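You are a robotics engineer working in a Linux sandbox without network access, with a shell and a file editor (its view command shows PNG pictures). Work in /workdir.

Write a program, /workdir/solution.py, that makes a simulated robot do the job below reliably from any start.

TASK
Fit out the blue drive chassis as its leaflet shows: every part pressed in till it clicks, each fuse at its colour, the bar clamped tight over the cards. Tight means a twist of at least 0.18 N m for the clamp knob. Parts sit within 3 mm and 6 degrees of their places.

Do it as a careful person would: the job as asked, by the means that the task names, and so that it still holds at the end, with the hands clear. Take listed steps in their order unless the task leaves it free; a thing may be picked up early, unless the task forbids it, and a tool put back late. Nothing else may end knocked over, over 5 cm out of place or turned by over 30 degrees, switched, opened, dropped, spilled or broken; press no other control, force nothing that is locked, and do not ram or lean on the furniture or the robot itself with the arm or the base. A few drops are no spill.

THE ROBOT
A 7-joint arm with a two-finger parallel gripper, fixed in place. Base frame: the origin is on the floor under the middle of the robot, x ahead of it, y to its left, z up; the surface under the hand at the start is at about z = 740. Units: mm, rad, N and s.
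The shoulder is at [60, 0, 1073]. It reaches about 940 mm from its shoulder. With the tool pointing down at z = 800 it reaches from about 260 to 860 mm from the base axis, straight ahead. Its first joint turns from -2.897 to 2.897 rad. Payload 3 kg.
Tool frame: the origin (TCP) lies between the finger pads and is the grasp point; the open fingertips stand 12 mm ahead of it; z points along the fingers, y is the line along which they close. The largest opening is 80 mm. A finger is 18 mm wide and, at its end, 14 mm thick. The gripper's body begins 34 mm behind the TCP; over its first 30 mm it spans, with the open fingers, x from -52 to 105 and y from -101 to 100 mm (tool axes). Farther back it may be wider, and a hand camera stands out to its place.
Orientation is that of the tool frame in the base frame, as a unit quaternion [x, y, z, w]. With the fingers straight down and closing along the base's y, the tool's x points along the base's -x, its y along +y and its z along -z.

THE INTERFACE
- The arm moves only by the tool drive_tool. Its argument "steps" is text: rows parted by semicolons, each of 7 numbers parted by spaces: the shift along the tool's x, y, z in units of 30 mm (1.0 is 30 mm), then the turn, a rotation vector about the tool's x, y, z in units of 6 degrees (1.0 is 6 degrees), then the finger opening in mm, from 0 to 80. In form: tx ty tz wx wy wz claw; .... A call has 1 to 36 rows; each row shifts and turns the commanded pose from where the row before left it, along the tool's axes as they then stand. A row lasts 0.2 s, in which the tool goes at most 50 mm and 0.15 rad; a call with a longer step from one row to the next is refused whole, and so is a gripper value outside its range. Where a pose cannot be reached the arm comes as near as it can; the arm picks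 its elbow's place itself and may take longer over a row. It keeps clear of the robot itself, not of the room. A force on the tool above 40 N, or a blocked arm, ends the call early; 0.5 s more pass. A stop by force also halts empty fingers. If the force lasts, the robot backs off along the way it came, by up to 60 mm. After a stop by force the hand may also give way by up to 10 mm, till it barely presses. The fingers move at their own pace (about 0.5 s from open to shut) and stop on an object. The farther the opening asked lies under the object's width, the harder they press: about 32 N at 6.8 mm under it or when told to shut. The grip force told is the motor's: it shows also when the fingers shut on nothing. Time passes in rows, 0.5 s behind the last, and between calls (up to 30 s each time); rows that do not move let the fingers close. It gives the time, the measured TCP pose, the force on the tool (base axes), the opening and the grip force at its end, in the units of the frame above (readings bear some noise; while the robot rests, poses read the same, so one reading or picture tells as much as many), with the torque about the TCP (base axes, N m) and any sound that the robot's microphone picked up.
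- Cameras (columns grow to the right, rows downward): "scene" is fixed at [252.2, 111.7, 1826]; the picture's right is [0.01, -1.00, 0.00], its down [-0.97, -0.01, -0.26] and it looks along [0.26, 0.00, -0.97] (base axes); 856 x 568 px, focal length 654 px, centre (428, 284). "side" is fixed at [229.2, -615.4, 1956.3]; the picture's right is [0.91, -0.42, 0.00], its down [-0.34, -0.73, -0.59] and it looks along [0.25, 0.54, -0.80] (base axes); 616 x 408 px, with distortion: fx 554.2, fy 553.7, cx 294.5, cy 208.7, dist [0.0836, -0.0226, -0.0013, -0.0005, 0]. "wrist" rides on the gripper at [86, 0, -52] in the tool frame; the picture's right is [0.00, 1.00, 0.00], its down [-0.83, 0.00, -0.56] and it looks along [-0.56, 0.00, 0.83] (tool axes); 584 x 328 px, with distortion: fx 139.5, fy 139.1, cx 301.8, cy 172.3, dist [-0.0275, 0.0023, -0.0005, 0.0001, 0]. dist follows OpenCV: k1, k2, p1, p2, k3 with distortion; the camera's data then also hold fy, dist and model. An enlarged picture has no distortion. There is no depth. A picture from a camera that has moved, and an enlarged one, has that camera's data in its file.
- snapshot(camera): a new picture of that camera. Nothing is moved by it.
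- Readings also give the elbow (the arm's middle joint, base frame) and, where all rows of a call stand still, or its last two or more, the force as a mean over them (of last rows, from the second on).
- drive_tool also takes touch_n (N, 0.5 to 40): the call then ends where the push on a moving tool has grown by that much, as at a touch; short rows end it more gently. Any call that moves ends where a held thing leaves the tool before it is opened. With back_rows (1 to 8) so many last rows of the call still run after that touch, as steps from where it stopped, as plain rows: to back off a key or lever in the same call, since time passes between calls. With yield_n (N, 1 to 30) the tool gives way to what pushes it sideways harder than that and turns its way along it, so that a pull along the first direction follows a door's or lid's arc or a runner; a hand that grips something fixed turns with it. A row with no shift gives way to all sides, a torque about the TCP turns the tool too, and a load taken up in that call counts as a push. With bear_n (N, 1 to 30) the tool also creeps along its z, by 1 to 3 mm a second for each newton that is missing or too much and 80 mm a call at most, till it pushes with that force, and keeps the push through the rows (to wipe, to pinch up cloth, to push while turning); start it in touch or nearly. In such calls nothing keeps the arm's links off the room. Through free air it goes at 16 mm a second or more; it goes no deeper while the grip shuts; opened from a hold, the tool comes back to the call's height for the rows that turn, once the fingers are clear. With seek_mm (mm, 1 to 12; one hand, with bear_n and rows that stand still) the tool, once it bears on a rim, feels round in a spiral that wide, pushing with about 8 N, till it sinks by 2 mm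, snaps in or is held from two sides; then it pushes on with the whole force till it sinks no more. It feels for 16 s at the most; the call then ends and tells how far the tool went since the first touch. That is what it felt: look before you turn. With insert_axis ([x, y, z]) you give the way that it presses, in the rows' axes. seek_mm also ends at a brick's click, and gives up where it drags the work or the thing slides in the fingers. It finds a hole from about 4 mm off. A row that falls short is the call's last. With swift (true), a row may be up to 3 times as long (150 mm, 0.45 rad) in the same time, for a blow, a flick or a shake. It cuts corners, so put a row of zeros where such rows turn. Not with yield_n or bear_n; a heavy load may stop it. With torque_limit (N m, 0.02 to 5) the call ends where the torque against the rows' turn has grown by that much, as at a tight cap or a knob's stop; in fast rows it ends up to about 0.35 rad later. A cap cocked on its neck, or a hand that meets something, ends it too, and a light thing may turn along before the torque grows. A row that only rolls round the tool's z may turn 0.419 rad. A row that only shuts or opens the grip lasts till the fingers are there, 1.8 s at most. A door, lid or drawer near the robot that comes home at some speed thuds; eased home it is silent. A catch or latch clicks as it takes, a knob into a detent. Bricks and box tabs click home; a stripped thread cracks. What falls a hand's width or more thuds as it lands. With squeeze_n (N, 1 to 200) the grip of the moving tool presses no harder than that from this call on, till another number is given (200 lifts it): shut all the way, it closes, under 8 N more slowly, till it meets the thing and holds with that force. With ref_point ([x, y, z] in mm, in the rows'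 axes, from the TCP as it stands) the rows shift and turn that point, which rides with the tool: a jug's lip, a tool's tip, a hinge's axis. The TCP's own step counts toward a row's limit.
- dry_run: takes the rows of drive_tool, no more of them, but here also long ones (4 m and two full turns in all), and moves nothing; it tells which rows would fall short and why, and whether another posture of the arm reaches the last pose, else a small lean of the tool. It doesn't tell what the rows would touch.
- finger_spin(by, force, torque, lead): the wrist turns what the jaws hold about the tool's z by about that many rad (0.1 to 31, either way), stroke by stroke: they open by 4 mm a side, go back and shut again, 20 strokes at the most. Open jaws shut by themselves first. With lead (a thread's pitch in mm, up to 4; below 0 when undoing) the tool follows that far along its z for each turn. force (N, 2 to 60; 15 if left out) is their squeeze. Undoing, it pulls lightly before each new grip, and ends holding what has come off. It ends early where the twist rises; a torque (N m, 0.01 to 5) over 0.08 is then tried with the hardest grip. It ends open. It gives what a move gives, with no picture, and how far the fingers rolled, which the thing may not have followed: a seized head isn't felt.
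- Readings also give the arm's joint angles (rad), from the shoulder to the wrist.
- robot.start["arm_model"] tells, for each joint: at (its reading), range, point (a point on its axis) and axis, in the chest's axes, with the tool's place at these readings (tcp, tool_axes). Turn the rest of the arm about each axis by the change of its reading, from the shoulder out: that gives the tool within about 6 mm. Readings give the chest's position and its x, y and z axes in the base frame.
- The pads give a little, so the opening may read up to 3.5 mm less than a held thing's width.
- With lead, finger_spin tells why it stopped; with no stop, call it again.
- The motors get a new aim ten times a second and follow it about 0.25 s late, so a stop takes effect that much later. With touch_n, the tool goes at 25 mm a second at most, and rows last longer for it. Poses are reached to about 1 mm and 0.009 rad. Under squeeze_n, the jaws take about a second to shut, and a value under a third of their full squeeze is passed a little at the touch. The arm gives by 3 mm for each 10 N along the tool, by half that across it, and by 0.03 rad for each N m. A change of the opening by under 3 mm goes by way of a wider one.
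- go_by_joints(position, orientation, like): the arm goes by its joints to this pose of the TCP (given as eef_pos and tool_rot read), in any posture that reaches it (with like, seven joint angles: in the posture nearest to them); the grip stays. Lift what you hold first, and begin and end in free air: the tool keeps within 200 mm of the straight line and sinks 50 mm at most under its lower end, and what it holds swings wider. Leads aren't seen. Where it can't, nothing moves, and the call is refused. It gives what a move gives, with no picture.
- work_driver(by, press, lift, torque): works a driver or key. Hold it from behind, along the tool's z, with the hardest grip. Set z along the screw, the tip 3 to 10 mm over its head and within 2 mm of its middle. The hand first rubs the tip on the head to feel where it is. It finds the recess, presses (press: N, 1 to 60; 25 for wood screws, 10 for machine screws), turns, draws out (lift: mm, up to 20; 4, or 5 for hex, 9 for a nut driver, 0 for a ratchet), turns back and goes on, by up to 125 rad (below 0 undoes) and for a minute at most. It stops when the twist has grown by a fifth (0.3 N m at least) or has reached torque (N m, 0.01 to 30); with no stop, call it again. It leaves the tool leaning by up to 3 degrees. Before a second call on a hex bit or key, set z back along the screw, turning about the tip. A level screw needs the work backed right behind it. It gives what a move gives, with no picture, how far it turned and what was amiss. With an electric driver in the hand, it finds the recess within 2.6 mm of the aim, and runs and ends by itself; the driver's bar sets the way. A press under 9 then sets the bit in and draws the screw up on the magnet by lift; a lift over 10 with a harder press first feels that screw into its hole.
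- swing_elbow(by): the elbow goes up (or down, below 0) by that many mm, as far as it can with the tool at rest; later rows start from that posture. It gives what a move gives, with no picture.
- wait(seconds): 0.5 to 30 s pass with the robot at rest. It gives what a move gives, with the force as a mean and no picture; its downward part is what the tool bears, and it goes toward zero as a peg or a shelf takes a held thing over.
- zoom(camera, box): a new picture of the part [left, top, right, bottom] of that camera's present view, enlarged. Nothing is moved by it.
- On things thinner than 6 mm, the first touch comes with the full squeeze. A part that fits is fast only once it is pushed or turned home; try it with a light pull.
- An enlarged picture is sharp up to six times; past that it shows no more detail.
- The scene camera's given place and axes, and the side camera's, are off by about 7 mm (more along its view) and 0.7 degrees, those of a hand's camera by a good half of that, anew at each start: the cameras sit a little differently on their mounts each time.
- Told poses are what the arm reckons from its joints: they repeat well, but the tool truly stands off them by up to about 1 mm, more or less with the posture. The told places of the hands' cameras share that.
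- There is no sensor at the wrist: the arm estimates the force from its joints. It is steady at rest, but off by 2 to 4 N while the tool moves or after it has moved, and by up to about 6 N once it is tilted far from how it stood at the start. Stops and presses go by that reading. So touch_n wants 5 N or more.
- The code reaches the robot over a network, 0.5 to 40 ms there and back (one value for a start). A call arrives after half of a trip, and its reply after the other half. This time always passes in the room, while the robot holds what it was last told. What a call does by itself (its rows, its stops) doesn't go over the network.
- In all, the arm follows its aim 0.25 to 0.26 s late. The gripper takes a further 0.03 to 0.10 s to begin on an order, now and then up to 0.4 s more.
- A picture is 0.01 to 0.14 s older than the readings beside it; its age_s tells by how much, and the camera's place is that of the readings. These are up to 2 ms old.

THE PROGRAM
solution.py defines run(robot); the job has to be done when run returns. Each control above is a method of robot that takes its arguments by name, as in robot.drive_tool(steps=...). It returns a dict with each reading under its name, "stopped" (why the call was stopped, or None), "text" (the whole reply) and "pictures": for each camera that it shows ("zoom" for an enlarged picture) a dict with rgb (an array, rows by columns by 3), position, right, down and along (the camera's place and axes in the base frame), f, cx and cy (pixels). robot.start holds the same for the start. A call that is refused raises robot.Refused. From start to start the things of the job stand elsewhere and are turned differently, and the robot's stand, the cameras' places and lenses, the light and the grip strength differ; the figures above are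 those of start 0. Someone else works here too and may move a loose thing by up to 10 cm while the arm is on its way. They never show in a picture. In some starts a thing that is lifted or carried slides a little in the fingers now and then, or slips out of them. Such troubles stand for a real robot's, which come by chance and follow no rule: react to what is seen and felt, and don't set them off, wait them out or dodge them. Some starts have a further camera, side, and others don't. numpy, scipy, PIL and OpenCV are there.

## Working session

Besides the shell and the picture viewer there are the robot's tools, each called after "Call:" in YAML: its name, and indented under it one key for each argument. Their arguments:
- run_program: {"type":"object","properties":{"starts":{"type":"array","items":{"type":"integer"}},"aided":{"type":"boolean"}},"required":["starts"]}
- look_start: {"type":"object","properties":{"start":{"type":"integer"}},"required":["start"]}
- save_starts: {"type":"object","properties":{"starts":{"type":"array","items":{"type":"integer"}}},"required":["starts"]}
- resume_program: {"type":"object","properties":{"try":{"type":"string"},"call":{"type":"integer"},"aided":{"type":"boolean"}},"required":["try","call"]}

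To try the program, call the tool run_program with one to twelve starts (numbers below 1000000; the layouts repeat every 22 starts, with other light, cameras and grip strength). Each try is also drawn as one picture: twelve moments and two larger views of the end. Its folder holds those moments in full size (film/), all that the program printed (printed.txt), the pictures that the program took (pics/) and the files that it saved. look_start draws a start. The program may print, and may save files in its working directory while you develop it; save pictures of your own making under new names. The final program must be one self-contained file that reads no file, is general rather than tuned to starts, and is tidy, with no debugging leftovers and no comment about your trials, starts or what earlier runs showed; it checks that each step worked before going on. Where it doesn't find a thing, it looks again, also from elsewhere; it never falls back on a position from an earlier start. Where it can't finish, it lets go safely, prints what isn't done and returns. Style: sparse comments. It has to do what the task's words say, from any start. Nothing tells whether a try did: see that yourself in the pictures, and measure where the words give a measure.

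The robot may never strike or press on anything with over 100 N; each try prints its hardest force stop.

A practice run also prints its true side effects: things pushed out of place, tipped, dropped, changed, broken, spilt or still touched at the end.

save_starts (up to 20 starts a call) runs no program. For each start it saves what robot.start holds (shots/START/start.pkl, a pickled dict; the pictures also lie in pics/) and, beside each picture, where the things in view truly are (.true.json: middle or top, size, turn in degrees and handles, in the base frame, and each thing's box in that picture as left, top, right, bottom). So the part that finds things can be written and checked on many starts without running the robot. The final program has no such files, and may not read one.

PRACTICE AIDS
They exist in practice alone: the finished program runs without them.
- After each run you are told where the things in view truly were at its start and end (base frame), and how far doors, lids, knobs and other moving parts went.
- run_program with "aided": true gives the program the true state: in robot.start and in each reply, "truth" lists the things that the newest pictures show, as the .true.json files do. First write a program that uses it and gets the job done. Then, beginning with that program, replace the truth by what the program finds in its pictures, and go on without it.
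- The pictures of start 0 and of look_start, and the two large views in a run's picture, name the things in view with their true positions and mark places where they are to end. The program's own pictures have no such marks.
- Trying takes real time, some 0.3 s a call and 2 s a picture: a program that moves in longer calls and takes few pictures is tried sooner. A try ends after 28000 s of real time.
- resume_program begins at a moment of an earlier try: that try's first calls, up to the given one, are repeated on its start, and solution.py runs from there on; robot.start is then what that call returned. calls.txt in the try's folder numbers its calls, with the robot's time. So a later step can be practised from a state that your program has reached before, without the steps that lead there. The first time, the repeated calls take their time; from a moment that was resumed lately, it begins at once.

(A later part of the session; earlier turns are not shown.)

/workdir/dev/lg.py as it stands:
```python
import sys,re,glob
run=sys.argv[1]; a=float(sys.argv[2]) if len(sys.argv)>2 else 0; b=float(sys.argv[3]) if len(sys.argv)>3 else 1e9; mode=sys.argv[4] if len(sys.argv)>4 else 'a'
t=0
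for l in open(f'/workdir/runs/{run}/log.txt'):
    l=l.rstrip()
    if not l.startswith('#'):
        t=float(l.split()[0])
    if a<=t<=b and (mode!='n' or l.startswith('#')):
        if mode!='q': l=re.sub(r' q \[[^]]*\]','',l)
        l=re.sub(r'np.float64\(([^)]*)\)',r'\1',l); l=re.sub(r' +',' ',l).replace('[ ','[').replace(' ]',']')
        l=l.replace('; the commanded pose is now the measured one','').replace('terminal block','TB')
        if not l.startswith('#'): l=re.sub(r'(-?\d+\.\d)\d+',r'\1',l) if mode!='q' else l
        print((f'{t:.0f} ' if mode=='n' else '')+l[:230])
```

```bash
cd /workdir; python3 dev/lg.py 016_start9 60 9999 n | grep -v "found\|examine\|spots" | cut -c1-170; python3 dev/lg.py 016_start9 0 9999 a | tail -12; cat dev/t_stock.out | tail -n +11
```

```text
71 # confirm bar [-163.21 22.75 15.77] 0.8
102 # plan bar [-163.2 22.54 16.06] cost 0.05 home True tilt 5.2 opening 32 [0.52 0. 1.98]
114 # sight 30 bar [0.32 -0.94 -0.03 -0.02 0.15 0.02] 150 0.85
119 # deliver -0.06 True [41.5 0. 108.4] 0.0 4.84
126 # chassis [-0.28 -0.04 0.03 -0.04 -0.06 -0.06] 0.73
136 # pushed to 21.26 False
140 # sought to -0.52 False
143 # seen 33 bar [0.05 0.04 0.58 0.01 -0.48 -0.] 0.62
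143 # DONE bar 39.11
143 # plan knob [-240.43 71.89 10.28] cost 0.28 home True tilt 15.1 opening 39.6 [3.23 0. -1.69]
159 # sight 34 knob [-1.18 0.81 0.24 -0.07 0.1 -0.03] 86 0.81
164 # in hand 35 knob [-0.18 0.05 -0.49 -0.04 0.09 0.02] merit 0.86 moved 0.54
164 # deliver -0.06 True [41.5 112.2 125.3] 0.0 15.02
171 # in hand 36 knob [-0.03 -0.02 0.05 -0.01 0.1 0.01] merit 0.84 moved 0.09
171 # chassis [0.03 -0.3 -0.07 -0. 0. -0.01] 0.46
180 # pushed to 5.66 False
183 # seen 37 knob [0.8 -0.59 5.39 -0.07 0.18 -0.05] 0.83
183 # stroke plan 0 144 150 inf
183 # stroke plan 0 108 150 inf
183 # stroke plan 12 144 150 inf
183 # stroke plan 12 108 150 inf
183 # stroke plan 20 144 150 inf
183 # stroke plan 20 108 150 inf
183 # stroke plan 28 144 150 inf
183 # stroke plan 28 108 78 2.85
198 # stroke 108.24 False [0.22, 0.15, 0.24] 28.2
212 # stroke 72.13 True [0.07, 0.08, 0.06] 26.4
225 # stroke 72.32 True [0.05, -0.04, -0.04] 28.4
239 # stroke 72.28 True [0.25, -0.18, 0.04] 27.3
253 # stroke 72.72 True [0.18, 0.03, 0.16] 27.7
267 # stroke 72.47 True [0.19, -0.06, 0.06] 28.2
280 # stroke 72.62 True [0.29, -0.12, 0.16] 26.4
296 # stroke 73.01 True [0.14, -0.02, 0.08] 28.2
309 # stroke 73.12 True [0.11, -0.13, 0.08] 26.6
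322 # stroke 73.12 True [0.0, 0.14, 0.11] 27.9
336 # stroke 73.31 True [0.14, 0.13, 0.1] 27.7
350 # stroke 73.12 True [0.12, 0.0, 0.14] 26.4
365 # stroke 73.56 True [-0.07, -0.1, 0.06] 28.4
373 # stroke 16.04 True [0.17, 0.26, 0.17] 26.4
375 # seen 38 knob [0.69 -0.31 3.08 0.01 0.07 -0.09] 0.79
389 # confirm knob [41.5 112.2 119.3] 0.83
389 # stroke plan 0 144 150 inf
389 # stroke plan 0 108 150 inf
389 # stroke plan 12 144 150 inf
389 # stroke plan 12 108 150 inf
389 # stroke plan 20 144 150 inf
389 # stroke plan 20 108 150 inf
389 # stroke plan 28 144 150 inf
389 # stroke plan 28 108 78 2.85
402 # stroke 1.08 False [0.14, 0.18, 0.15] 28.2
415 # stroke 71.95 True [0.14, 0.14, 0.13] 28.4
429 # stroke 70.55 True [0.25, -0.07, -0.01] 26.4
442 # stroke 70.31 True [0.18, 0.04, 0.11] 28.2
454 # stroke 70.31 True [0.14, -0.06, 0.06] 27.5
467 # stroke 71.04 True [0.05, -0.08, 0.13] 27.3
474 # stroke 12.01 True [0.06, 0.2, 0.12] 28.2
477 # seen 42 knob [0.74 -0.3 1.92 -0.04 -0.09 0.01] 0.77
477 # DONE knob 47.78
477 # plan knob [-219.46 230.16 10.52] cost 0.12 home True tilt 0.55 opening 39.6 [0. -0. -2.]
485 # sight 43 knob [-0.23 -0.92 -0.01 -0.13 -0.03 0.05] 82 0.86
490 # in hand 44 knob [0.21 0.04 0.66 0.02 -0.6 -0.] merit 0.67 moved 0.85
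490 # deliver 0.0 True [41.5 -112.2 125.3] 0.0 0.69
494 # in hand 45 knob [0.06 -0.01 0.02 0.35 0.24 -0.01] merit 0.7 moved 0.18
494 # chassis [-0.11 -0.72 0.55 0.03 -0.02 -0.05] 0.74
501 # pushed to 5.15 False
504 # seen 46 knob [-0.01 -0.54 6.06 -0.13 0.02 0.15] 0.83
504 # stroke plan 0 144 84 0.38
519 # stroke 144.24 False [0.02, -0.26, -0.01] 27.1
528 # stroke 30.79 False [-0.05, -0.03, 0.14] 27.3
540 # stroke 65.73 True [0.17, 0.0, -0.03] 26.6
555 # stroke 100.0 True [-0.03, 0.05, 0.08] 27.9
570 # stroke 97.74 True [0.11, -0.23, 0.15] 28.2
585 # stroke 95.71 True [0.11, -0.19, 0.03] 26.4
599 # stroke 93.9 True [0.02, -0.03, 0.07] 28.4
614 # stroke 91.76 True [0.07, -0.06, 0.07] 26.4
627 # stroke 89.92 True [0.27, 0.05, -0.1] 28.4
639 # stroke 87.7 True [0.16, -0.14, 0.08] 26.4
652 # stroke 85.89 True [0.22, -0.18, 0.06] 28.2
665 # stroke 83.89 True [0.12, -0.07, 0.03] 27.7
678 # stroke 81.53 True [0.06, -0.23, 0.05] 27.3
691 # stroke 80.04 True [-0.18, -0.08, 0.04] 28.6
705 # stroke 79.78 True [0.22, -0.14, 0.12] 26.4
719 # stroke 77.63 True [0.19, 0.12, 0.07] 28.4
735 # stroke 75.68 True [0.17, -0.14, -0.14] 27.5
750 # stroke 73.79 True [0.34, -0.18, 0.14] 27.5
762 # stroke 71.94 True [0.08, -0.01, 0.21] 28.4
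777 # stroke 69.74 True [0.11, -0.05, 0.12] 26.4
789 # stroke 67.89 True [0.32, -0.26, 0.09] 28.4
802 # stroke 65.73 True [0.17, -0.13, -0.06] 27.7
816 # stroke 100.11 True [0.16, -0.12, 0.05] 26.4
829 # stroke 99.75 True [0.3, -0.24, -0.09] 28.2
839 # stroke 61.08 True [0.12, 0.07, -0.04] 27.5
842 # seen 47 knob [0.29 -0.35 1.33 -0.02 -0.08 -0.1] 0.78
842 # DONE knob 51.83
844 # reach test
848 # out
850 # back
840.5 [42.0 -112.6 125.7] tilt [0.1 0.0] yaw 22.9 err [0.0 -0.0 0.] F [-0.8, -0.5, -2.5] Tz -0.0 w 36.5 0.1
841.9 [42.0 -112.5 149.8] tilt [0.1 0.0] yaw 22.9 err [0.1 0.0 0.1] F [-2.6, -0.3, -2.8] Tz 0.0 w 36.5 0.1
# seen 47 knob [0.29 -0.35 1.33 -0.02 -0.08 -0.1] 0.78
# DONE knob 51.83
844.3 [-170.8 -0.6 259.6] tilt [0.0 -0.2] yaw 0.1 err [-0.8 -0.6 -0.3] F [-0.1, 0.4, -2.4] Tz -0.0 w 36.5 0.1
# reach test
846.4 [-171. -1.8 560.2] tilt [0.0 -0.2] yaw -0.0 err [-0.7 -1.6 0.4] F [-0.7, -0.5, -2.8] Tz 0.0 w 36.5 0.0
847.9 [-172.4 111.4 558.4] tilt [0.0 -0.2] yaw -0.0 err [-2.2 -588.3 -1.4] F [-2.5, -0.7, -0.7] Tz 0.0 w 36.5 0.1 out of reach, approached as far as the arm can: row 3 (row 3: the arm is stretched; short by 11.0 mm and 0.0 rad)
# out
850.5 [-171.3 -188.5 557.5] tilt [0.3 -0.2] yaw 0.2 err [-1.0 -588.3 -2.3] F [-1.4, -1.9, -1.3] Tz 0.0 w 36.5 0.2
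# back
851.4 [-171.1 -238.9 557.6] tilt [0.1 -0.2] yaw 0.1 err [-0.8 -588.6 -2.2] F [0.2, 0.8, -2.1] Tz -0.0 w 36.5 0.1
10 t56 miss [] bad [] ex 13 merits 72 72 67 65 71 87 86 113 113 113 88 111 79 80 76 89 95
11 t54 miss [] bad [] ex 13 merits 72 76 76 77 77 84 97 121 113 112 111 92 83 79 84 95 94
12 t58 miss [] bad [] ex 16 merits 80 78 74 68 75 76 62 82 114 98 120 112 63 89 94 85 83
13 t58 miss ['knob'] bad [('knob', np.float64(240.2))] ex 17 merits 84 79 76 80 82 89 87 112 113 114 113 88 75 84 91 93
```

```bash
cd /workdir && python3 - <<'EOF'
import re
for l in open('runs/016_start9/log.txt'):
    if l[0]!='#':
        t=float(l.split()[0])
    if 183<t<228 or 360<t<376 or 504<t<575 or 800<t<842:
        l=re.sub(r' +',' ',l.rstrip()); l=re.sub(r'q \[.*, ([^,]*)\]',r'q7 \1',l); print(l[:250])
EOF
```

```text
185.5 [ 38.71 110.62 170.96] tilt [ 9.04 -12.22] yaw 35.7 err [ 0.29 -0.41 -0.07] F [1.6, -0.4, -0.9] Tz 0.04 w 31.0 0.1 q7 -0.199
188.6 [ 41.06 108.95 151.07] tilt [27.41 -5.88] yaw 77.6 err [ 0.15 -0.49 -0.06] F [-0.7, -0.2, -1.0] Tz 0.1 w 37.0 0.0 q7 -1.103
189.3 [ 41.06 108.95 151.17] tilt [27.41 -5.88] yaw 77.6 err [ 0.18 -0.61 0.03] F [-0.3, -0.3, -1.1] Tz 0.09 w 37.0 0.0 q7 -1.103
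190.0 [ 40.43 109.87 151.36] tilt [27.41 -5.88] yaw 77.6 err [-0.36 0.01 0.25] F [-0.1, 0.1, -0.2] Tz 0.17 w 37.0 0.0 q7 -1.101
190.7 [ 40.43 109.73 151.36] tilt [27.41 -5.88] yaw 77.6 err [-0.66 0.13 0.4 ] F [0.3, 0.3, -0.2] Tz 0.17 w 37.0 0.1 q7 -1.101
191.4 [ 41.21 109.8 150.46] tilt [27.41 -5.88] yaw 77.6 err [-0.17 0.37 -0.35] F [1.1, -0.9, 0.0] Tz 0.07 w 37.0 0.1 q7 -1.101
192.2 [ 41.28 109.73 150.76] tilt [27.41 -5.88] yaw 77.6 err [ 0.08 0.51 -0.45] F [1.5, -0.3, -0.6] Tz 0.2 w 37.0 0.1 q7 -1.101
193.7 [ 41.22 108.63 127.07] tilt [27.41 -5.88] yaw 77.6 err [ 0.02 -0.59 -0.15] F [-1.0, 0.1, -0.1] Tz -0.07 w 37.0 0.1 q7 -1.115
194.8 [ 40.87 108.7 127.17] tilt [27.41 -5.88] yaw 77.6 err [-0.33 -0.52 -0.05] F [-3.2, -1.7, -0.5] Tz 0.0 w 28.2 20.5 q7 -1.115
198.5 [ 39.18 112.09 126.76] tilt [-14.08 -24.22] yaw -30.2 err [ 0.12 -1.52 0.84] F [0.9, -3.7, -0.1] Tz 0.24 w 28.2 20.6 q7 1.101 stopped in row 14: the torque grew by the amount asked; the commanded pose is now the measured one
# stroke 108.24 False [0.22, 0.15, 0.24] 28.2
199.6 [ 39.25 112.02 126.76] tilt [-14.08 -24.22] yaw -30.2 err [ 0.07 -0.07 0. ] F [1.1, -3.1, -0.5] Tz 0.25 w 37.2 0.1 q7 1.101
203.1 [ 41.01 109.12 127.56] tilt [27.32 -5.81] yaw 78.1 err [ 0.11 -0.33 0.44] F [0.3, 0.6, -0.3] Tz 0.09 w 37.2 0.0 q7 -1.108
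204.2 [ 40.73 109.12 126.96] tilt [27.24 -5.95] yaw 78.1 err [-0.21 -0.21 -0.31] F [-0.5, -2.4, 0.7] Tz 0.14 w 27.1 21.1 q7 -1.108
211.9 [ 39.39 110.89 126.56] tilt [ 2.88 -27.9 ] yaw 5.9 err [ 0.69 -1.02 0.24] F [2.6, 0.9, -0.8] Tz 0.06 w 26.4 21.0 q7 0.374
# stroke 72.13 True [0.07, 0.08, 0.06] 26.4
213.0 [ 38.61 111.81 126.96] tilt [ 2.95 -28.04] yaw 5.9 err [-0.09 -0.1 0.63] F [-1.2, 0.1, -1.5] Tz -0.05 w 37.4 0.1 q7 0.375
215.8 [ 41.01 107.99 127.57] tilt [27.36 -5.75] yaw 77.7 err [ 0.1 -1.46 0.45] F [0.8, -0.4, 0.3] Tz 0.0 w 37.4 0.0 q7 -1.105
216.9 [ 40.73 108.56 128.37] tilt [27.29 -5.74] yaw 77.9 err [-0.22 -0.38 1.09] F [-1.1, -0.8, 0.9] Tz 0.19 w 28.2 21.0 q7 -1.107
224.6 [ 38.75 110.82 127.96] tilt [ 2.62 -27.82] yaw 5.7 err [ 0.05 -1.08 1.64] F [0.1, -3.2, 0.9] Tz -0.04 w 28.4 21.6 q7 0.387
# stroke 72.32 True [0.05, -0.04, -0.04] 28.4
225.7 [ 39.04 111.95 128.06] tilt [ 2.55 -27.67] yaw 5.7 err [0.34 0.05 1.74] F [0.0, -1.1, -0.5] Tz 0.04 w 37.4 0.1 q7 0.391
364.9 [ 39.32 110.68 128.76] tilt [ 2.34 -27.73] yaw 4.4 err [ 0.62 -1.22 2.43] F [1.2, 0.7, -0.2] Tz 0.06 w 28.4 21.6 q7 0.503
# stroke 73.56 True [-0.07, -0.1, 0.06] 28.4
366.0 [ 38.75 111.53 128.96] tilt [ 2.34 -27.73] yaw 4.4 err [ 0.05 -0.37 2.63] F [-0.5, -0.3, -0.6] Tz 0.04 w 37.4 0.0 q7 0.504
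368.7 [ 40.94 108.77 129.27] tilt [27.24 -6.93] yaw 74.8 err [ 0.1 -0.69 2.14] F [-0.6, -0.7, -1.1] Tz 0.05 w 37.4 0.2 q7 -0.991
369.8 [ 40.37 108.21 129.37] tilt [27.23 -6.89] yaw 74.9 err [-0.5 -1.01 1.49] F [-2.9, -3.1, -0.1] Tz 0.04 w 27.1 21.0 q7 -0.993
372.9 [ 39.74 108.42 129.36] tilt [ 24.82 -12.85] yaw 61.9 err [ 1.04 -3.49 3.03] F [0.7, -0.5, -0.6] Tz 0.17 w 26.4 20.6 q7 -0.747 stopped in row 8: the torque grew by the amount asked; the commanded pose is now the measured one
# stroke 16.04 True [0.17, 0.26, 0.17] 26.4
374.1 [ 39.74 108.42 129.26] tilt [ 24.82 -12.85] yaw 61.9 err [ 0. -0. -0.1] F [0.3, -0.4, -0.7] Tz 0.13 w 37.4 0.1 q7 -0.747
375.4 [ 39.93 108.39 152.77] tilt [ 24.82 -12.85] yaw 61.9 err [ 0.19 -0.03 -0.6 ] F [-1.6, 0.5, -1.6] Tz 0.11 w 37.4 0.1 q7 -0.737
# seen 38 knob [ 0.69 -0.31 3.08 0.01 0.07 -0.09] 0.79
504.7 [ 41.63 -113.05 167.78] tilt [0.24 0.18] yaw 0.1 err [-0.09 -0.02 -0.52] F [-1.0, -1.3, -3.3] Tz 0.06 w 29.5 0.2 q7 0.152
508.4 [ 41.93 -111.95 148.78] tilt [-0.15 0.06] yaw 84.0 err [0.43 0.25 0.48] F [-0.6, 0.0, -0.9] Tz 0.0 w 37.4 0.1 q7 -1.227
509.1 [ 41.86 -111.88 148.68] tilt [-0.15 0.06] yaw 84.0 err [0.47 0.38 0.5 ] F [-0.7, 0.0, -1.1] Tz -0.02 w 37.4 0.1 q7 -1.227
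509.9 [ 40.8 -112.66 147.48] tilt [-0.15 0.06] yaw 84.0 err [-0.38 -0.21 -0.47] F [-0.9, 0.2, -0.4] Tz -0.06 w 37.4 0.0 q7 -1.229
510.6 [ 41.79 -111.81 148.98] tilt [-0.15 0.06] yaw 84.0 err [0.19 0.36 0.54] F [-0.3, -0.1, -1.4] Tz -0.1 w 37.4 0.1 q7 -1.227
511.3 [ 41.72 -111.88 148.78] tilt [-0.15 0.06] yaw 84.0 err [0.29 0.53 0.74] F [-0.2, 0.3, -1.5] Tz -0.07 w 37.4 0.1 q7 -1.227
512.8 [ 41.32 -112.07 123.98] tilt [-0.15 0.06] yaw 84.0 err [-0.11 0.34 -0.06] F [-0.9, -0.6, -0.1] Tz 0.12 w 37.4 0.0 q7 -1.225
513.9 [ 40.82 -111.86 123.88] tilt [-0.08 0.2 ] yaw 84.1 err [-0.6 0.55 -0.16] F [-2.1, -3.4, 0.2] Tz 0.11 w 27.3 21.0 q7 -1.227
518.9 [ 41.53 -113.84 123.38] tilt [-0.2 -0.12] yaw -60.2 err [ 0.03 -1.64 0.28] F [-1.2, -2.8, 1.6] Tz -0.01 w 27.1 21.1 q7 1.133
# stroke 144.24 False [0.02, -0.26, -0.01] 27.1
520.4 [ 41.53 -113.84 123.38] tilt [-0.13 -0.21] yaw -60.2 err [ 0.03 -1.64 0.28] F [-1.5, 0.3, -1.5] Tz 0.12 w 37.0 0.0 q7 1.133
524.9 [ 41.46 -112.35 123.48] tilt [-0.22 -0.09] yaw 83.9 err [-0.04 -0.15 -0.82] F [-1.1, -1.1, -0.9] Tz 0.06 w 37.0 0.0 q7 -1.222
526.0 [ 41.1 -112.28 123.68] tilt [-0.22 -0.09] yaw 83.9 err [-0.38 -0.03 -0.33] F [-2.8, -1.4, 0.0] Tz -0.03 w 27.3 21.2 q7 -1.22
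527.9 [ 41.46 -112.49 123.58] tilt [-0.23 0.06] yaw 53.2 err [-0.04 -0.29 0.48] F [0.4, 0.4, -2.1] Tz 0.14 w 27.3 21.4 q7 -0.717 stopped in row 5: the torque grew by the amount asked; the commanded pose is now the measured one
# stroke 30.79 False [-0.05, -0.03, 0.14] 27.3
529.0 [ 41.46 -112.49 123.58] tilt [-0.23 0.06] yaw 53.2 err [0. 0. 0.] F [-0.4, 0.4, -2.0] Tz 0.14 w 37.2 0.0 q7 -0.717
530.7 [ 41.46 -113.2 123.68] tilt [0.1 0.04] yaw 89.6 err [-0.04 -1. -0.62] F [-0.9, -1.2, -1.4] Tz -0.01 w 37.2 0.0 q7 -1.311
531.8 [ 40.82 -111.86 124.38] tilt [ 0.15 -0.07] yaw 89.5 err [-0.66 0.69 0.3 ] F [-0.8, -0.8, -1.1] Tz 0.06 w 26.6 20.8 q7 -1.307
540.0 [ 42.09 -112.71 124.18] tilt [-0.08 -0.41] yaw 18.3 err [ 0.59 -0.51 0.48] F [2.4, 1.3, -1.3] Tz -0.03 w 26.6 20.9 q7 -0.136
# stroke 65.73 True [0.17, 0.0, -0.03] 26.6
541.1 [ 41.46 -111.64 124.18] tilt [ 0.09 -0.21] yaw 18.3 err [-0.04 0.56 0.47] F [-1.6, -0.8, -1.7] Tz 0.09 w 36.7 0.1 q7 -0.136
542.8 [ 41.17 -111.64 125.38] tilt [ 0.02 -0.15] yaw 54.5 err [-0.33 0.56 1.08] F [-0.6, -2.3, -2.6] Tz 0.01 w 36.7 0.1 q7 -0.724
543.9 [ 41.31 -111.93 125.38] tilt [ 0.02 -0.15] yaw 54.5 err [-0.07 0.08 0.7 ] F [0.5, -1.4, -3.5] Tz 0.02 w 27.9 21.3 q7 -0.726
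555.2 [ 42.09 -113.41 125.18] tilt [ 0.09 -0.17] yaw -16.0 err [ 0.59 -1.21 1.47] F [0.0, -1.7, -1.6] Tz 0.08 w 27.9 21.6 q7 0.417
# stroke 100.0 True [-0.03, 0.05, 0.08] 27.9
556.3 [ 41.95 -111.86 124.88] tilt [ 0.09 -0.17] yaw -16.0 err [0.45 0.34 1.17] F [-0.6, 0.4, -0.6] Tz 0.04 w 37.0 0.1 q7 0.419
559.1 [ 41.46 -112.21 125.48] tilt [ 0.01 -0.04] yaw 56.2 err [-0.04 -0.01 1.18] F [-3.0, -0.6, -0.1] Tz -0.01 w 37.0 0.0 q7 -0.768
560.2 [ 41.53 -112. 125.48] tilt [ 0.01 -0.04] yaw 56.2 err [0.04 0.21 0.77] F [-2.0, -0.4, 0.5] Tz -0.05 w 28.2 21.3 q7 -0.768
570.3 [ 42.3 -113.2 125.28] tilt [-0.01 -0.11] yaw -13.7 err [ 0.8 -1. 1.57] F [0.2, -2.0, 0.3] Tz 0.15 w 28.2 20.7 q7 0.382
# stroke 97.74 True [0.11, -0.23, 0.15] 28.2
571.2 [ 42.09 -111.86 125.08] tilt [-0.01 -0.11] yaw -13.7 err [0.59 0.34 1.36] F [-1.3, 0.2, -0.7] Tz 0.07 w 37.2 0.0 q7 0.384
573.9 [ 41.53 -112.28 125.68] tilt [-0.21 -0.18] yaw 58.6 err [ 0.03 -0.08 1.38] F [-1.1, 0.0, -1.1] Tz 0.04 w 37.2 0.0 q7 -0.791
802.4 [ 41.67 -112.7 125.58] tilt [ 0.34 -0.16] yaw 18.3 err [ 0.17 -0.5 1.87] F [1.0, 0.9, 0.3] Tz -0.06 w 27.7 20.9 q7 -0.11
# stroke 65.73 True [0.17, -0.13, -0.06] 27.7
803.9 [ 41.67 -112.7 125.58] tilt [ 0.48 -0.07] yaw 18.3 err [ 0.17 -0.5 1.87] F [-0.7, -1.5, -2.5] Tz 0.04 w 36.7 0.0 q7 -0.11
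805.6 [ 41.24 -112.42 125.68] tilt [ 0.03 -0.27] yaw 54.6 err [-0.26 -0.22 1.38] F [-0.3, -1.9, -2.0] Tz 0.1 w 36.7 0.0 q7 -0.695
806.8 [ 41.31 -112.49 125.68] tilt [ 0.03 -0.27] yaw 54.6 err [-0.1 -0.21 0.9 ] F [-0.6, 0.6, -1.6] Tz 0.03 w 26.4 20.6 q7 -0.695
816.5 [ 41.6 -113.2 125.58] tilt [-0.17 -0.15] yaw -16.1 err [ 0.1 -1. 1.87] F [2.0, -0.3, -0.8] Tz 0.05 w 26.4 20.5 q7 0.463
# stroke 100.11 True [0.16, -0.12, 0.05] 26.4
817.4 [ 40.96 -112.42 125.38] tilt [-0.17 -0.15] yaw -16.1 err [-0.54 -0.22 1.67] F [-0.9, -1.5, 0.7] Tz 0.03 w 37.4 0.1 q7 0.464
820.1 [ 41.03 -112.49 125.28] tilt [-0.11 -0.05] yaw 56.5 err [-0.47 -0.29 0.98] F [-2.7, 0.3, -2.2] Tz 0.09 w 37.4 0.1 q7 -0.717
821.2 [ 41.38 -112.28 125.78] tilt [-0.11 -0.05] yaw 56.0 err [0.05 0.02 1.14] F [-2.1, -1.3, -1.6] Tz 0.14 w 28.2 21.4 q7 -0.709
829.0 [ 41.6 -113.06 125.58] tilt [-0.11 -0.05] yaw -15.7 err [ 0.1 -0.86 1.88] F [-2.0, -3.6, -1.0] Tz -0.09 w 28.2 21.2 q7 0.454
# stroke 99.75 True [0.3, -0.24, -0.09] 28.2
830.1 [ 41.74 -111.64 125.88] tilt [-0.11 -0.05] yaw -15.7 err [0.24 0.56 2.18] F [-2.0, -2.3, -0.7] Tz 0.08 w 37.2 0.0 q7 0.456
832.8 [ 41.1 -111.57 126.08] tilt [-0.11 -0.05] yaw 56.4 err [-0.4 0.63 1.78] F [-1.8, -2.1, -1.6] Tz -0.11 w 37.2 0.1 q7 -0.719
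833.9 [ 41.53 -111.85 125.98] tilt [-0. 0.08] yaw 56.4 err [0.17 0.13 1.06] F [-1.4, -1.4, -2.3] Tz -0.01 w 27.5 21.6 q7 -0.721
839.4 [ 41.95 -112.56 125.78] tilt [0.03 0.04] yaw 22.9 err [ 0.45 -0.36 2.07] F [0.5, 0.0, -2.4] Tz -0.04 w 27.5 21.2 q7 -0.173 stopped in row 19: the torque grew by the amount asked; the commanded pose is now the measured one
# stroke 61.08 True [0.12, 0.07, -0.04] 27.5
840.5 [ 42.02 -112.63 125.78] tilt [0.14 0.02] yaw 22.9 err [ 0.07 -0.07 0. ] F [-0.8, -0.5, -2.5] Tz -0.03 w 36.5 0.1 q7 -0.175
841.9 [ 42.07 -112.52 149.88] tilt [0.14 0.02] yaw 22.9 err [0.12 0.05 0.1 ] F [-2.6, -0.3, -2.8] Tz 0.04 w 36.5 0.1 q7 -0.175
# seen 47 knob [ 0.29 -0.35 1.33 -0.02 -0.08 -0.1 ] 0.78
# DONE knob 51.83
```

```bash
cd /workdir && grep -h "fingers rolled" runs/015*/log.txt | sed 's/ q \[[^]]*\]//; s/ \+/ /g' | cut -c1-300; grep -h "seated" runs/015*/log.txt | tail -3; for r in 015_start2 015_start6 015_start8 015_start10; do grep -o "w [0-9.]* [0-9.]* q" runs/$r/log.txt | awk '$2>5 && $3>5 {s+=$3;n++} END {print s/n}'; done; grep -h "fingers rolled" runs/00*/printed.txt runs/01[0-3]*/printed.txt | head; tail -n +15 dev/t_stock.out
```

```text
944.2 [ 41.52 113.67 123.51] tilt [0.19 0.31] yaw -82.7 err [-2.65 -0.79 0.98] F [1.2, 1.3, -0.6] w 41.6 0.2 fingers rolled: 15.882 strokes: 6
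1004.0 [ 41.62 113.37 121.61] tilt [0.69 0.01] yaw -83.1 err [ 0.1 -0.3 -1.9] F [0.2, -0.2, -0.1] w 41.6 0.0 fingers rolled: 15.708 strokes: 6
1046.8 [ 41.32 113.47 120.71] tilt [ 0.94 -0.06] yaw 74.9 err [-0.3 0.1 -0.9] F [0.6, 0.5, -2.6] w 41.9 0.1 fingers rolled: 6.353 strokes: 5 stopped: the twist at the wrist rose to the torque asked for
1167.2 [ 41.61 -110.43 123.72] tilt [-3.04 -0.56] yaw -112.9 err [0.26 0.85 3.15] F [1.8, -0.5, -0.9] w 42.6 0.1 fingers rolled: 16.406 strokes: 6
1228.1 [ 41.71 -110.63 123.32] tilt [-2.75 -0.37] yaw -112.8 err [ 0.1 -0.2 -0.4] F [1.5, 1.5, -0.6] w 41.6 0.1 fingers rolled: 15.708 strokes: 6
1272.1 [ 41.91 -109.73 122.72] tilt [-3.09 -0.56] yaw 79.8 err [ 0.2 0.9 -0.6] F [1.9, 0.4, -1.7] w 41.2 0.0 fingers rolled: 7.034 strokes: 5 stopped: the twist at the wrist rose to the torque asked for
1126.0 [ 41.71 112.53 123.55] tilt [-0.45 -0.29] yaw -101.3 err [-3.71 -2.95 -1.84] F [0.3, -0.5, -0.3] w 41.6 0.1 stops so far: 2, the hardest at 46 N fingers rolled: 17.453 strokes: 7
1187.7 [ 42.12 112.13 120.15] tilt [-0.51 -0.03] yaw -103.2 err [ 0.41 -0.4 -3.4 ] F [-0.9, 0.8, -2.0] w 41.6 0.1 stops so far: 2, the hardest at 46 N fingers rolled: 15.708 strokes: 6
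1241.5 [ 41.62 112.23 120.25] tilt [0. 0.04] yaw 22.7 err [-0.5 0.1 0.1] F [-0.2, -0.9, -0.4] w 41.4 0.3 stops so far: 2, the hardest at 46 N fingers rolled: 4.904 strokes: 7 stopped: the twist at the wrist rose to the torque asked for
1362.3 [ 41.67 -111.27 121.56] tilt [-0.75 0.47] yaw -131.4 err [ 1.02 0.93 -0.18] F [0.3, 0.2, -1.7] w 41.6 0.0 stops so far: 2, the hardest at 46 N fingers rolled: 17.977 strokes: 7
1422.9 [ 41.77 -111.77 120.36] tilt [-0.37 0.11] yaw -122.5 err [ 0.1 -0.5 -1.2] F [-0.8, -0.5, -1.7] w 41.4 0.1 stops so far: 2, the hardest at 46 N fingers rolled: 12.392 strokes: 7
1482.0 [ 15.48 -114.62 116.08] tilt [-0.45 0.26] yaw 35.4 err [-26.29 -2.84 -4.29] F [1.1, -0.5, -1.2] w 0.0 6.7 stops so far: 2, the hardest at 46 N fingers rolled: 7.679 strokes: 4 stopped: the grip shut on nothing
3743.2 [ 42.33 111.03 126.18] tilt [-0.37 -0.59] yaw -90.0 err [ 3.03 -3.04 1.38] F [0.6, -0.3, -0.4] w 43.5 0.1 stops so far: 5, the hardest at 49 N fingers rolled: 17.279 strokes: 7
3804.1 [ 42.18 110.75 124.98] tilt [-0.35 -0.84] yaw -90.1 err [-0.14 -0.28 -1.2 ] F [-0.1, 0.7, -1.5] w 41.6 0.0 stops so far: 5, the hardest at 49 N fingers rolled: 15.708 strokes: 6
3850.3 [ 41.83 110.26 124.18] tilt [-0.68 -0.73] yaw 53.3 err [-0.35 -0.49 -0.8 ] F [-0.4, -0.7, -1.5] w 41.9 0.2 stops so far: 5, the hardest at 49 N fingers rolled: 3.386 strokes: 5 stopped: it turns too hard, or the strokes slip, at about 0.26 N m
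4109.0 [ 42.49 110.57 142.18] tilt [-0.22 -1.4 ] yaw -90.7 err [-0.57 -2.12 5. ] F [-0.1, -0.4, -0.9] w 44.5 0.0 stops so far: 6, the hardest at 49 N fingers rolled: 17.279 strokes: 7
4168.7 [ 42.49 110.56 143.28] tilt [ 0.01 -0.87] yaw -90.6 err [ 0. -0. 1.1] F [-1.2, -1.0, -0.8] w 44.5 0.0 stops so far: 6, the hardest at 49 N fingers rolled: 15.708 strokes: 6
4228.8 [ 42.56 111.34 144.08] tilt [ 0.11 -0.91] yaw -91.5 err [0.07 0.78 0.8 ] F [-0.5, 0.1, -1.6] w 44.5 0.1 stops so far: 6, the hardest at 49 N fingers rolled: 15.708 strokes: 6
4288.9 [ 40.44 110.35 145.38] tilt [-0.22 -0.77] yaw -92.2 err [-2.12 -0.99 1.3 ] F [-1.6, 0.1, -1.0] w 44.4 0.0 stops so far: 6, the hardest at 49 N fingers rolled: 15.708 strokes: 6
4348.5 [ 39.66 109.85 145.48] tilt [-0.74 -0.54] yaw -92.3 err [-0.78 -0.49 0.1 ] F [-0.6, 1.2, -0.1] w 44.4 0.1 stops so far: 6, the hardest at 49 N fingers rolled: 15.708 strokes: 6
4407.8 [ 40.16 111.19 145.68] tilt [-0.71 -0.18] yaw -92.8 err [0.5 1.34 0.2 ] F [0.0, 1.1, -1.3] w 44.4 0.0 stops so far: 6, the hardest at 49 N fingers rolled: 15.708 strokes: 6
# seated 520 [-0.03  0.37 -0.13 -0.05 -0.1   0.03] 96 0.89
# seated 525 [-0.03  0.56  0.08  0.02 -0.02 -0.21] 78 0.87
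# seated 529 [-0.01 -0.64  2.85 -0.03 -0.29 -0.11] 142 0.86
20.9849
42.9799
25.9841
27.9956
spin 260.8 [750.2, 237.0, 869.1] F [2.21, 0.86, 1.53] w 43.5 0.1 [-2.4   0.2  -1.55] [ 0.64  0.64 91.13] fingers rolled: 17.279 strokes: 7
spin 321.9 [749.9, 237.4, 866.3] F [1.87, -0.32, 0.26] w 41.5 0.1 [-2.1   0.6   1.25] [-0.13  0.51 91.46] fingers rolled: 15.708 strokes: 6
spin 358.1 [750.2, 237.0, 865.8] F [1.79, 0.09, -0.33] w 41.5 0.0 [-2.4   0.2   1.75] [-0.34  0.92 -4.93] fingers rolled: 5.236 strokes: 4 stopped: the twist at the wrist rose to the torque asked for
```

```bash
cd /workdir && tail -25 runs/016_start9/calls.txt | head -16; cat > solution.py <<'EOF'
import numpy as np
def run(robot):
    def go(rows, **k):
        return robot.drive_tool(steps=";".join(f"0 0 {z/30} 0 0 {a/6} {w}" for z, a, w in rows), **k)
    def show(tag, r):
        print(tag, r['time_s'], r['eef_pos'], 'q7', r['joint angles'][6], 'F', r['ft_force'], 'T', r['ft_torque'], r['gripper_width'], r['gripper_force'], [l for l in r['text'].split('\n') if 'mean' in l or 'heard' in l or 'stop' in l])
    r = robot.wait(seconds=2); print(r['text']); print(list(r))
    for _ in range(4): show('wait', robot.wait(seconds=2))
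    for _ in range(4): show('still', go([(0, 0, 0)] * 6))
    total = 0
    go([(0, 0, 37)] * 2); go([(0, -7.5, 37)] * 8)
    for stroke in range(7):
        show('grip', go([(0, 0, 0)] * 2))
        n = 3 if stroke < 2 else 15
        for k in range(n):
            total += 135 / n
            m = round(135 / n / 3) if n > 3 else 9
            show(f'{total:.0f}', go([(0, 135 / n / m, 0)] * m + [(0, 0, 0)] * 3))
        go([(0, 0, 37)] * 2); show('back', go([(0, -7.5, 37)] * 18))
    go([(-24, 0, 37)])
EOF
```

```text
327 789.3 s drive_tool
328 790.4 s drive_tool
329 793.1 s drive_tool
330 794.3 s drive_tool
331 802.4 s drive_tool
332 803.9 s drive_tool
333 805.6 s drive_tool
334 806.8 s drive_tool
335 816.5 s drive_tool
336 817.4 s drive_tool
337 820.1 s drive_tool
338 821.2 s drive_tool
339 829.0 s drive_tool
340 830.1 s drive_tool
341 832.8 s drive_tool
342 833.9 s drive_tool
```

Call:
resume_program:
  try: "016_start9"
  call: 343

```text
start 9: the program ran to its end; ended at 1057 s after 114 calls; force stops 0; side effects: none; picture: runs/017_start9/film.png
truly, at the start (base frame, mm): retaining bar middle [246.0, 596.0, 756.0], turned -45.0 degrees; main card middle [125.0, 810.0, 788.0], turned -48.0 degrees; axis card middle [87.0, 852.0, 788.0], turned -48.0 degrees; axis card middle [167.0, 763.0, 788.0], turned -48.0 degrees; axis card middle [107.0, 830.0, 788.0], turned -48.0 degrees; axis card middle [147.0, 786.0, 788.0], turned -48.0 degrees; yellow fuse middle [495.0, 438.0, 763.0], turned -45.0 degrees; green fuse middle [471.0, 306.0, 744.0], turned -140.0 degrees; orange fuse middle [462.0, 471.0, 763.0], turned -45.0 degrees; relay middle [724.0, 595.0, 758.0], turned -67.0 degrees; relay middle [512.0, 592.0, 758.0], turned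 -122.0 degrees; terminal block middle [201.0, 491.0, 754.0], turned 161.0 degrees; terminal block middle [311.0, 594.0, 754.0], turned -142.0 degrees; terminal block middle [707.0, 532.0, 754.0], turned -2.0 degrees; terminal block middle [429.0, 511.0, 754.0], turned 43.0 degrees; clamp knob middle [59.0, 703.0, 748.0], turned -126.0 degrees
truly, at the end (base frame, mm): retaining bar middle [407.0, 725.0, 844.0], turned 135.0 degrees; main card middle [125.0, 810.0, 788.0], turned -48.0 degrees; axis card middle [87.0, 852.0, 788.0], turned -48.0 degrees; axis card middle [167.0, 763.0, 788.0], turned -48.0 degrees; axis card middle [107.0, 830.0, 788.0], turned -48.0 degrees; axis card middle [147.0, 786.0, 788.0], turned -48.0 degrees; yellow fuse middle [495.0, 438.0, 763.0], turned -45.0 degrees; green fuse middle [471.0, 306.0, 744.0], turned -140.0 degrees; orange fuse middle [462.0, 471.0, 763.0], turned -45.0 degrees; relay middle [724.0, 595.0, 758.0], turned -67.0 degrees; relay middle [512.0, 592.0, 758.0], turned -122.0 degrees; terminal block middle [201.0, 491.0, 754.0], turned 161.0 degrees; terminal block middle [311.0, 594.0, 754.0], turned -142.0 degrees; terminal block middle [707.0, 532.0, 754.0], turned -2.0 degrees; terminal block middle [429.0, 511.0, 754.0], turned 43.0 degrees; clamp knob middle [486.0, 646.0, 856.0], turned -163.0 degrees
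-2.3] T [0.01, 0.01, 0.01] 26.8 21.1 ['mean force: [2.24, -4.48, -2.23]']
810 1016.8 [487.2, 645.4, 866.9] q7 1.07 F [3.9, -5.6, -3.4] T [0.37, -0.02, 0.28] 26.8 20.9 ['mean force: [3.09, -5.62, -2.92]']
back 1023.6 [486.5, 646.3, 866.0] q7 -1.127 F [-1.6, -0.9, -3.3] T [0.22, -0.16, -0.08] 36.7 0.0 []
grip 1024.7 [485.6, 645.7, 866.0] q7 -1.129 F [0.1, -3.6, -3.7] T [0.2, 0.24, 0.21] 26.8 21.0 ['mean force: [-1.27, -3.56, -2.74]']
819 1026.5 [485.4, 646.1, 866.0] q7 -0.986 F [-4.0, -3.5, -1.5] T [0.02, 0.01, 0.26] 27.9 20.7 ['mean force: [-2.78, -2.31, -2.58]']
828 1028.2 [485.3, 646.7, 866.0] q7 -0.838 F [-4.2, -4.8, 1.0] T [0.1, -0.09, 0.12] 28.4 20.7 ['mean force: [-3.15, -2.97, 0.17]']
837 1029.9 [485.4, 647.1, 866.1] q7 -0.686 F [-2.8, -3.9, -0.7] T [0.26, -0.26, -0.16] 27.9 21.4 ['mean force: [-2.88, -3.32, -1.27]']
846 1031.6 [485.5, 647.1, 866.1] q7 -0.539 F [1.2, -0.2, -1.0] T [0.32, 0.27, -0.24] 27.1 21.3 ['mean force: [1.11, -1.69, -1.49]']
855 1033.3 [485.7, 647.0, 866.1] q7 -0.396 F [-2.0, -2.0, -1.7] T [0.49, 0.01, 0.35] 26.6 21.1 ['mean force: [-2.65, -2.15, -1.99]']
864 1035.0 [485.8, 646.9, 865.9] q7 -0.246 F [1.1, -0.2, -3.5] T [0.05, -0.02, 0.23] 27.7 21.0 ['mean force: [0.85, -0.28, -3.63]']
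873 1036.7 [486.0, 646.8, 865.9] q7 -0.099 F [-0.7, -1.2, -2.3] T [0.05, -0.18, 0.07] 28.4 21.3 ['mean force: [-0.91, -1.66, -2.41]']
882 1038.5 [486.2, 646.6, 865.9] q7 0.056 F [0.2, -0.3, -1.6] T [0.2, 0.07, 0.16] 28.2 20.9 ['mean force: [0.51, -0.58, -2.19]']
891 1040.2 [486.2, 646.4, 865.8] q7 0.202 F [0.7, -1.9, -1.4] T [0.31, 0.16, 0.03] 27.3 20.8 ['mean force: [0.57, -1.89, -1.51]']
900 1041.9 [486.3, 646.3, 865.7] q7 0.339 F [1.0, -2.8, -2.2] T [-0.07, -0.1, 0.25] 26.4 21.0 ['mean force: [0.9, -2.44, -1.34]']
909 1043.6 [486.3, 646.1, 865.7] q7 0.49 F [1.5, -2.8, -3.0] T [0.39, 0.13, 0.12] 27.7 21.4 ['mean force: [1.44, -2.94, -2.55]']
918 1045.3 [486.4, 646.0, 865.7] q7 0.639 F [3.4, -3.3, -2.9] T [-0.05, 0.01, 0.18] 28.4 21.0 ['mean force: [2.3, -4.2, -2.31]']
927 1047.0 [487.4, 646.1, 866.0] q7 0.794 F [1.9, -4.4, -2.0] T [0.17, 0.0, -0.03] 28.2 20.9 ['mean force: [2.93, -3.14, -3.41]']
936 1048.7 [486.7, 645.7, 865.7] q7 0.942 F [-0.5, -5.0, -2.8] T [0.27, 0.08, -0.16] 27.3 20.9 ['mean force: [0.44, -3.32, -2.79]']
945 1050.4 [486.2, 645.6, 865.8] q7 1.08 F [0.7, -4.8, -1.6] T [-0.09, 0.08, 0.09] 26.4 21.7 ['mean force: [1.53, -4.1, -0.9]']
back 1055.7 [486.0, 646.4, 866.3] q7 -1.122 F [0.4, -1.0, -1.5] T [0.14, 0.05, 0.01] 37.4 0.0 []
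```

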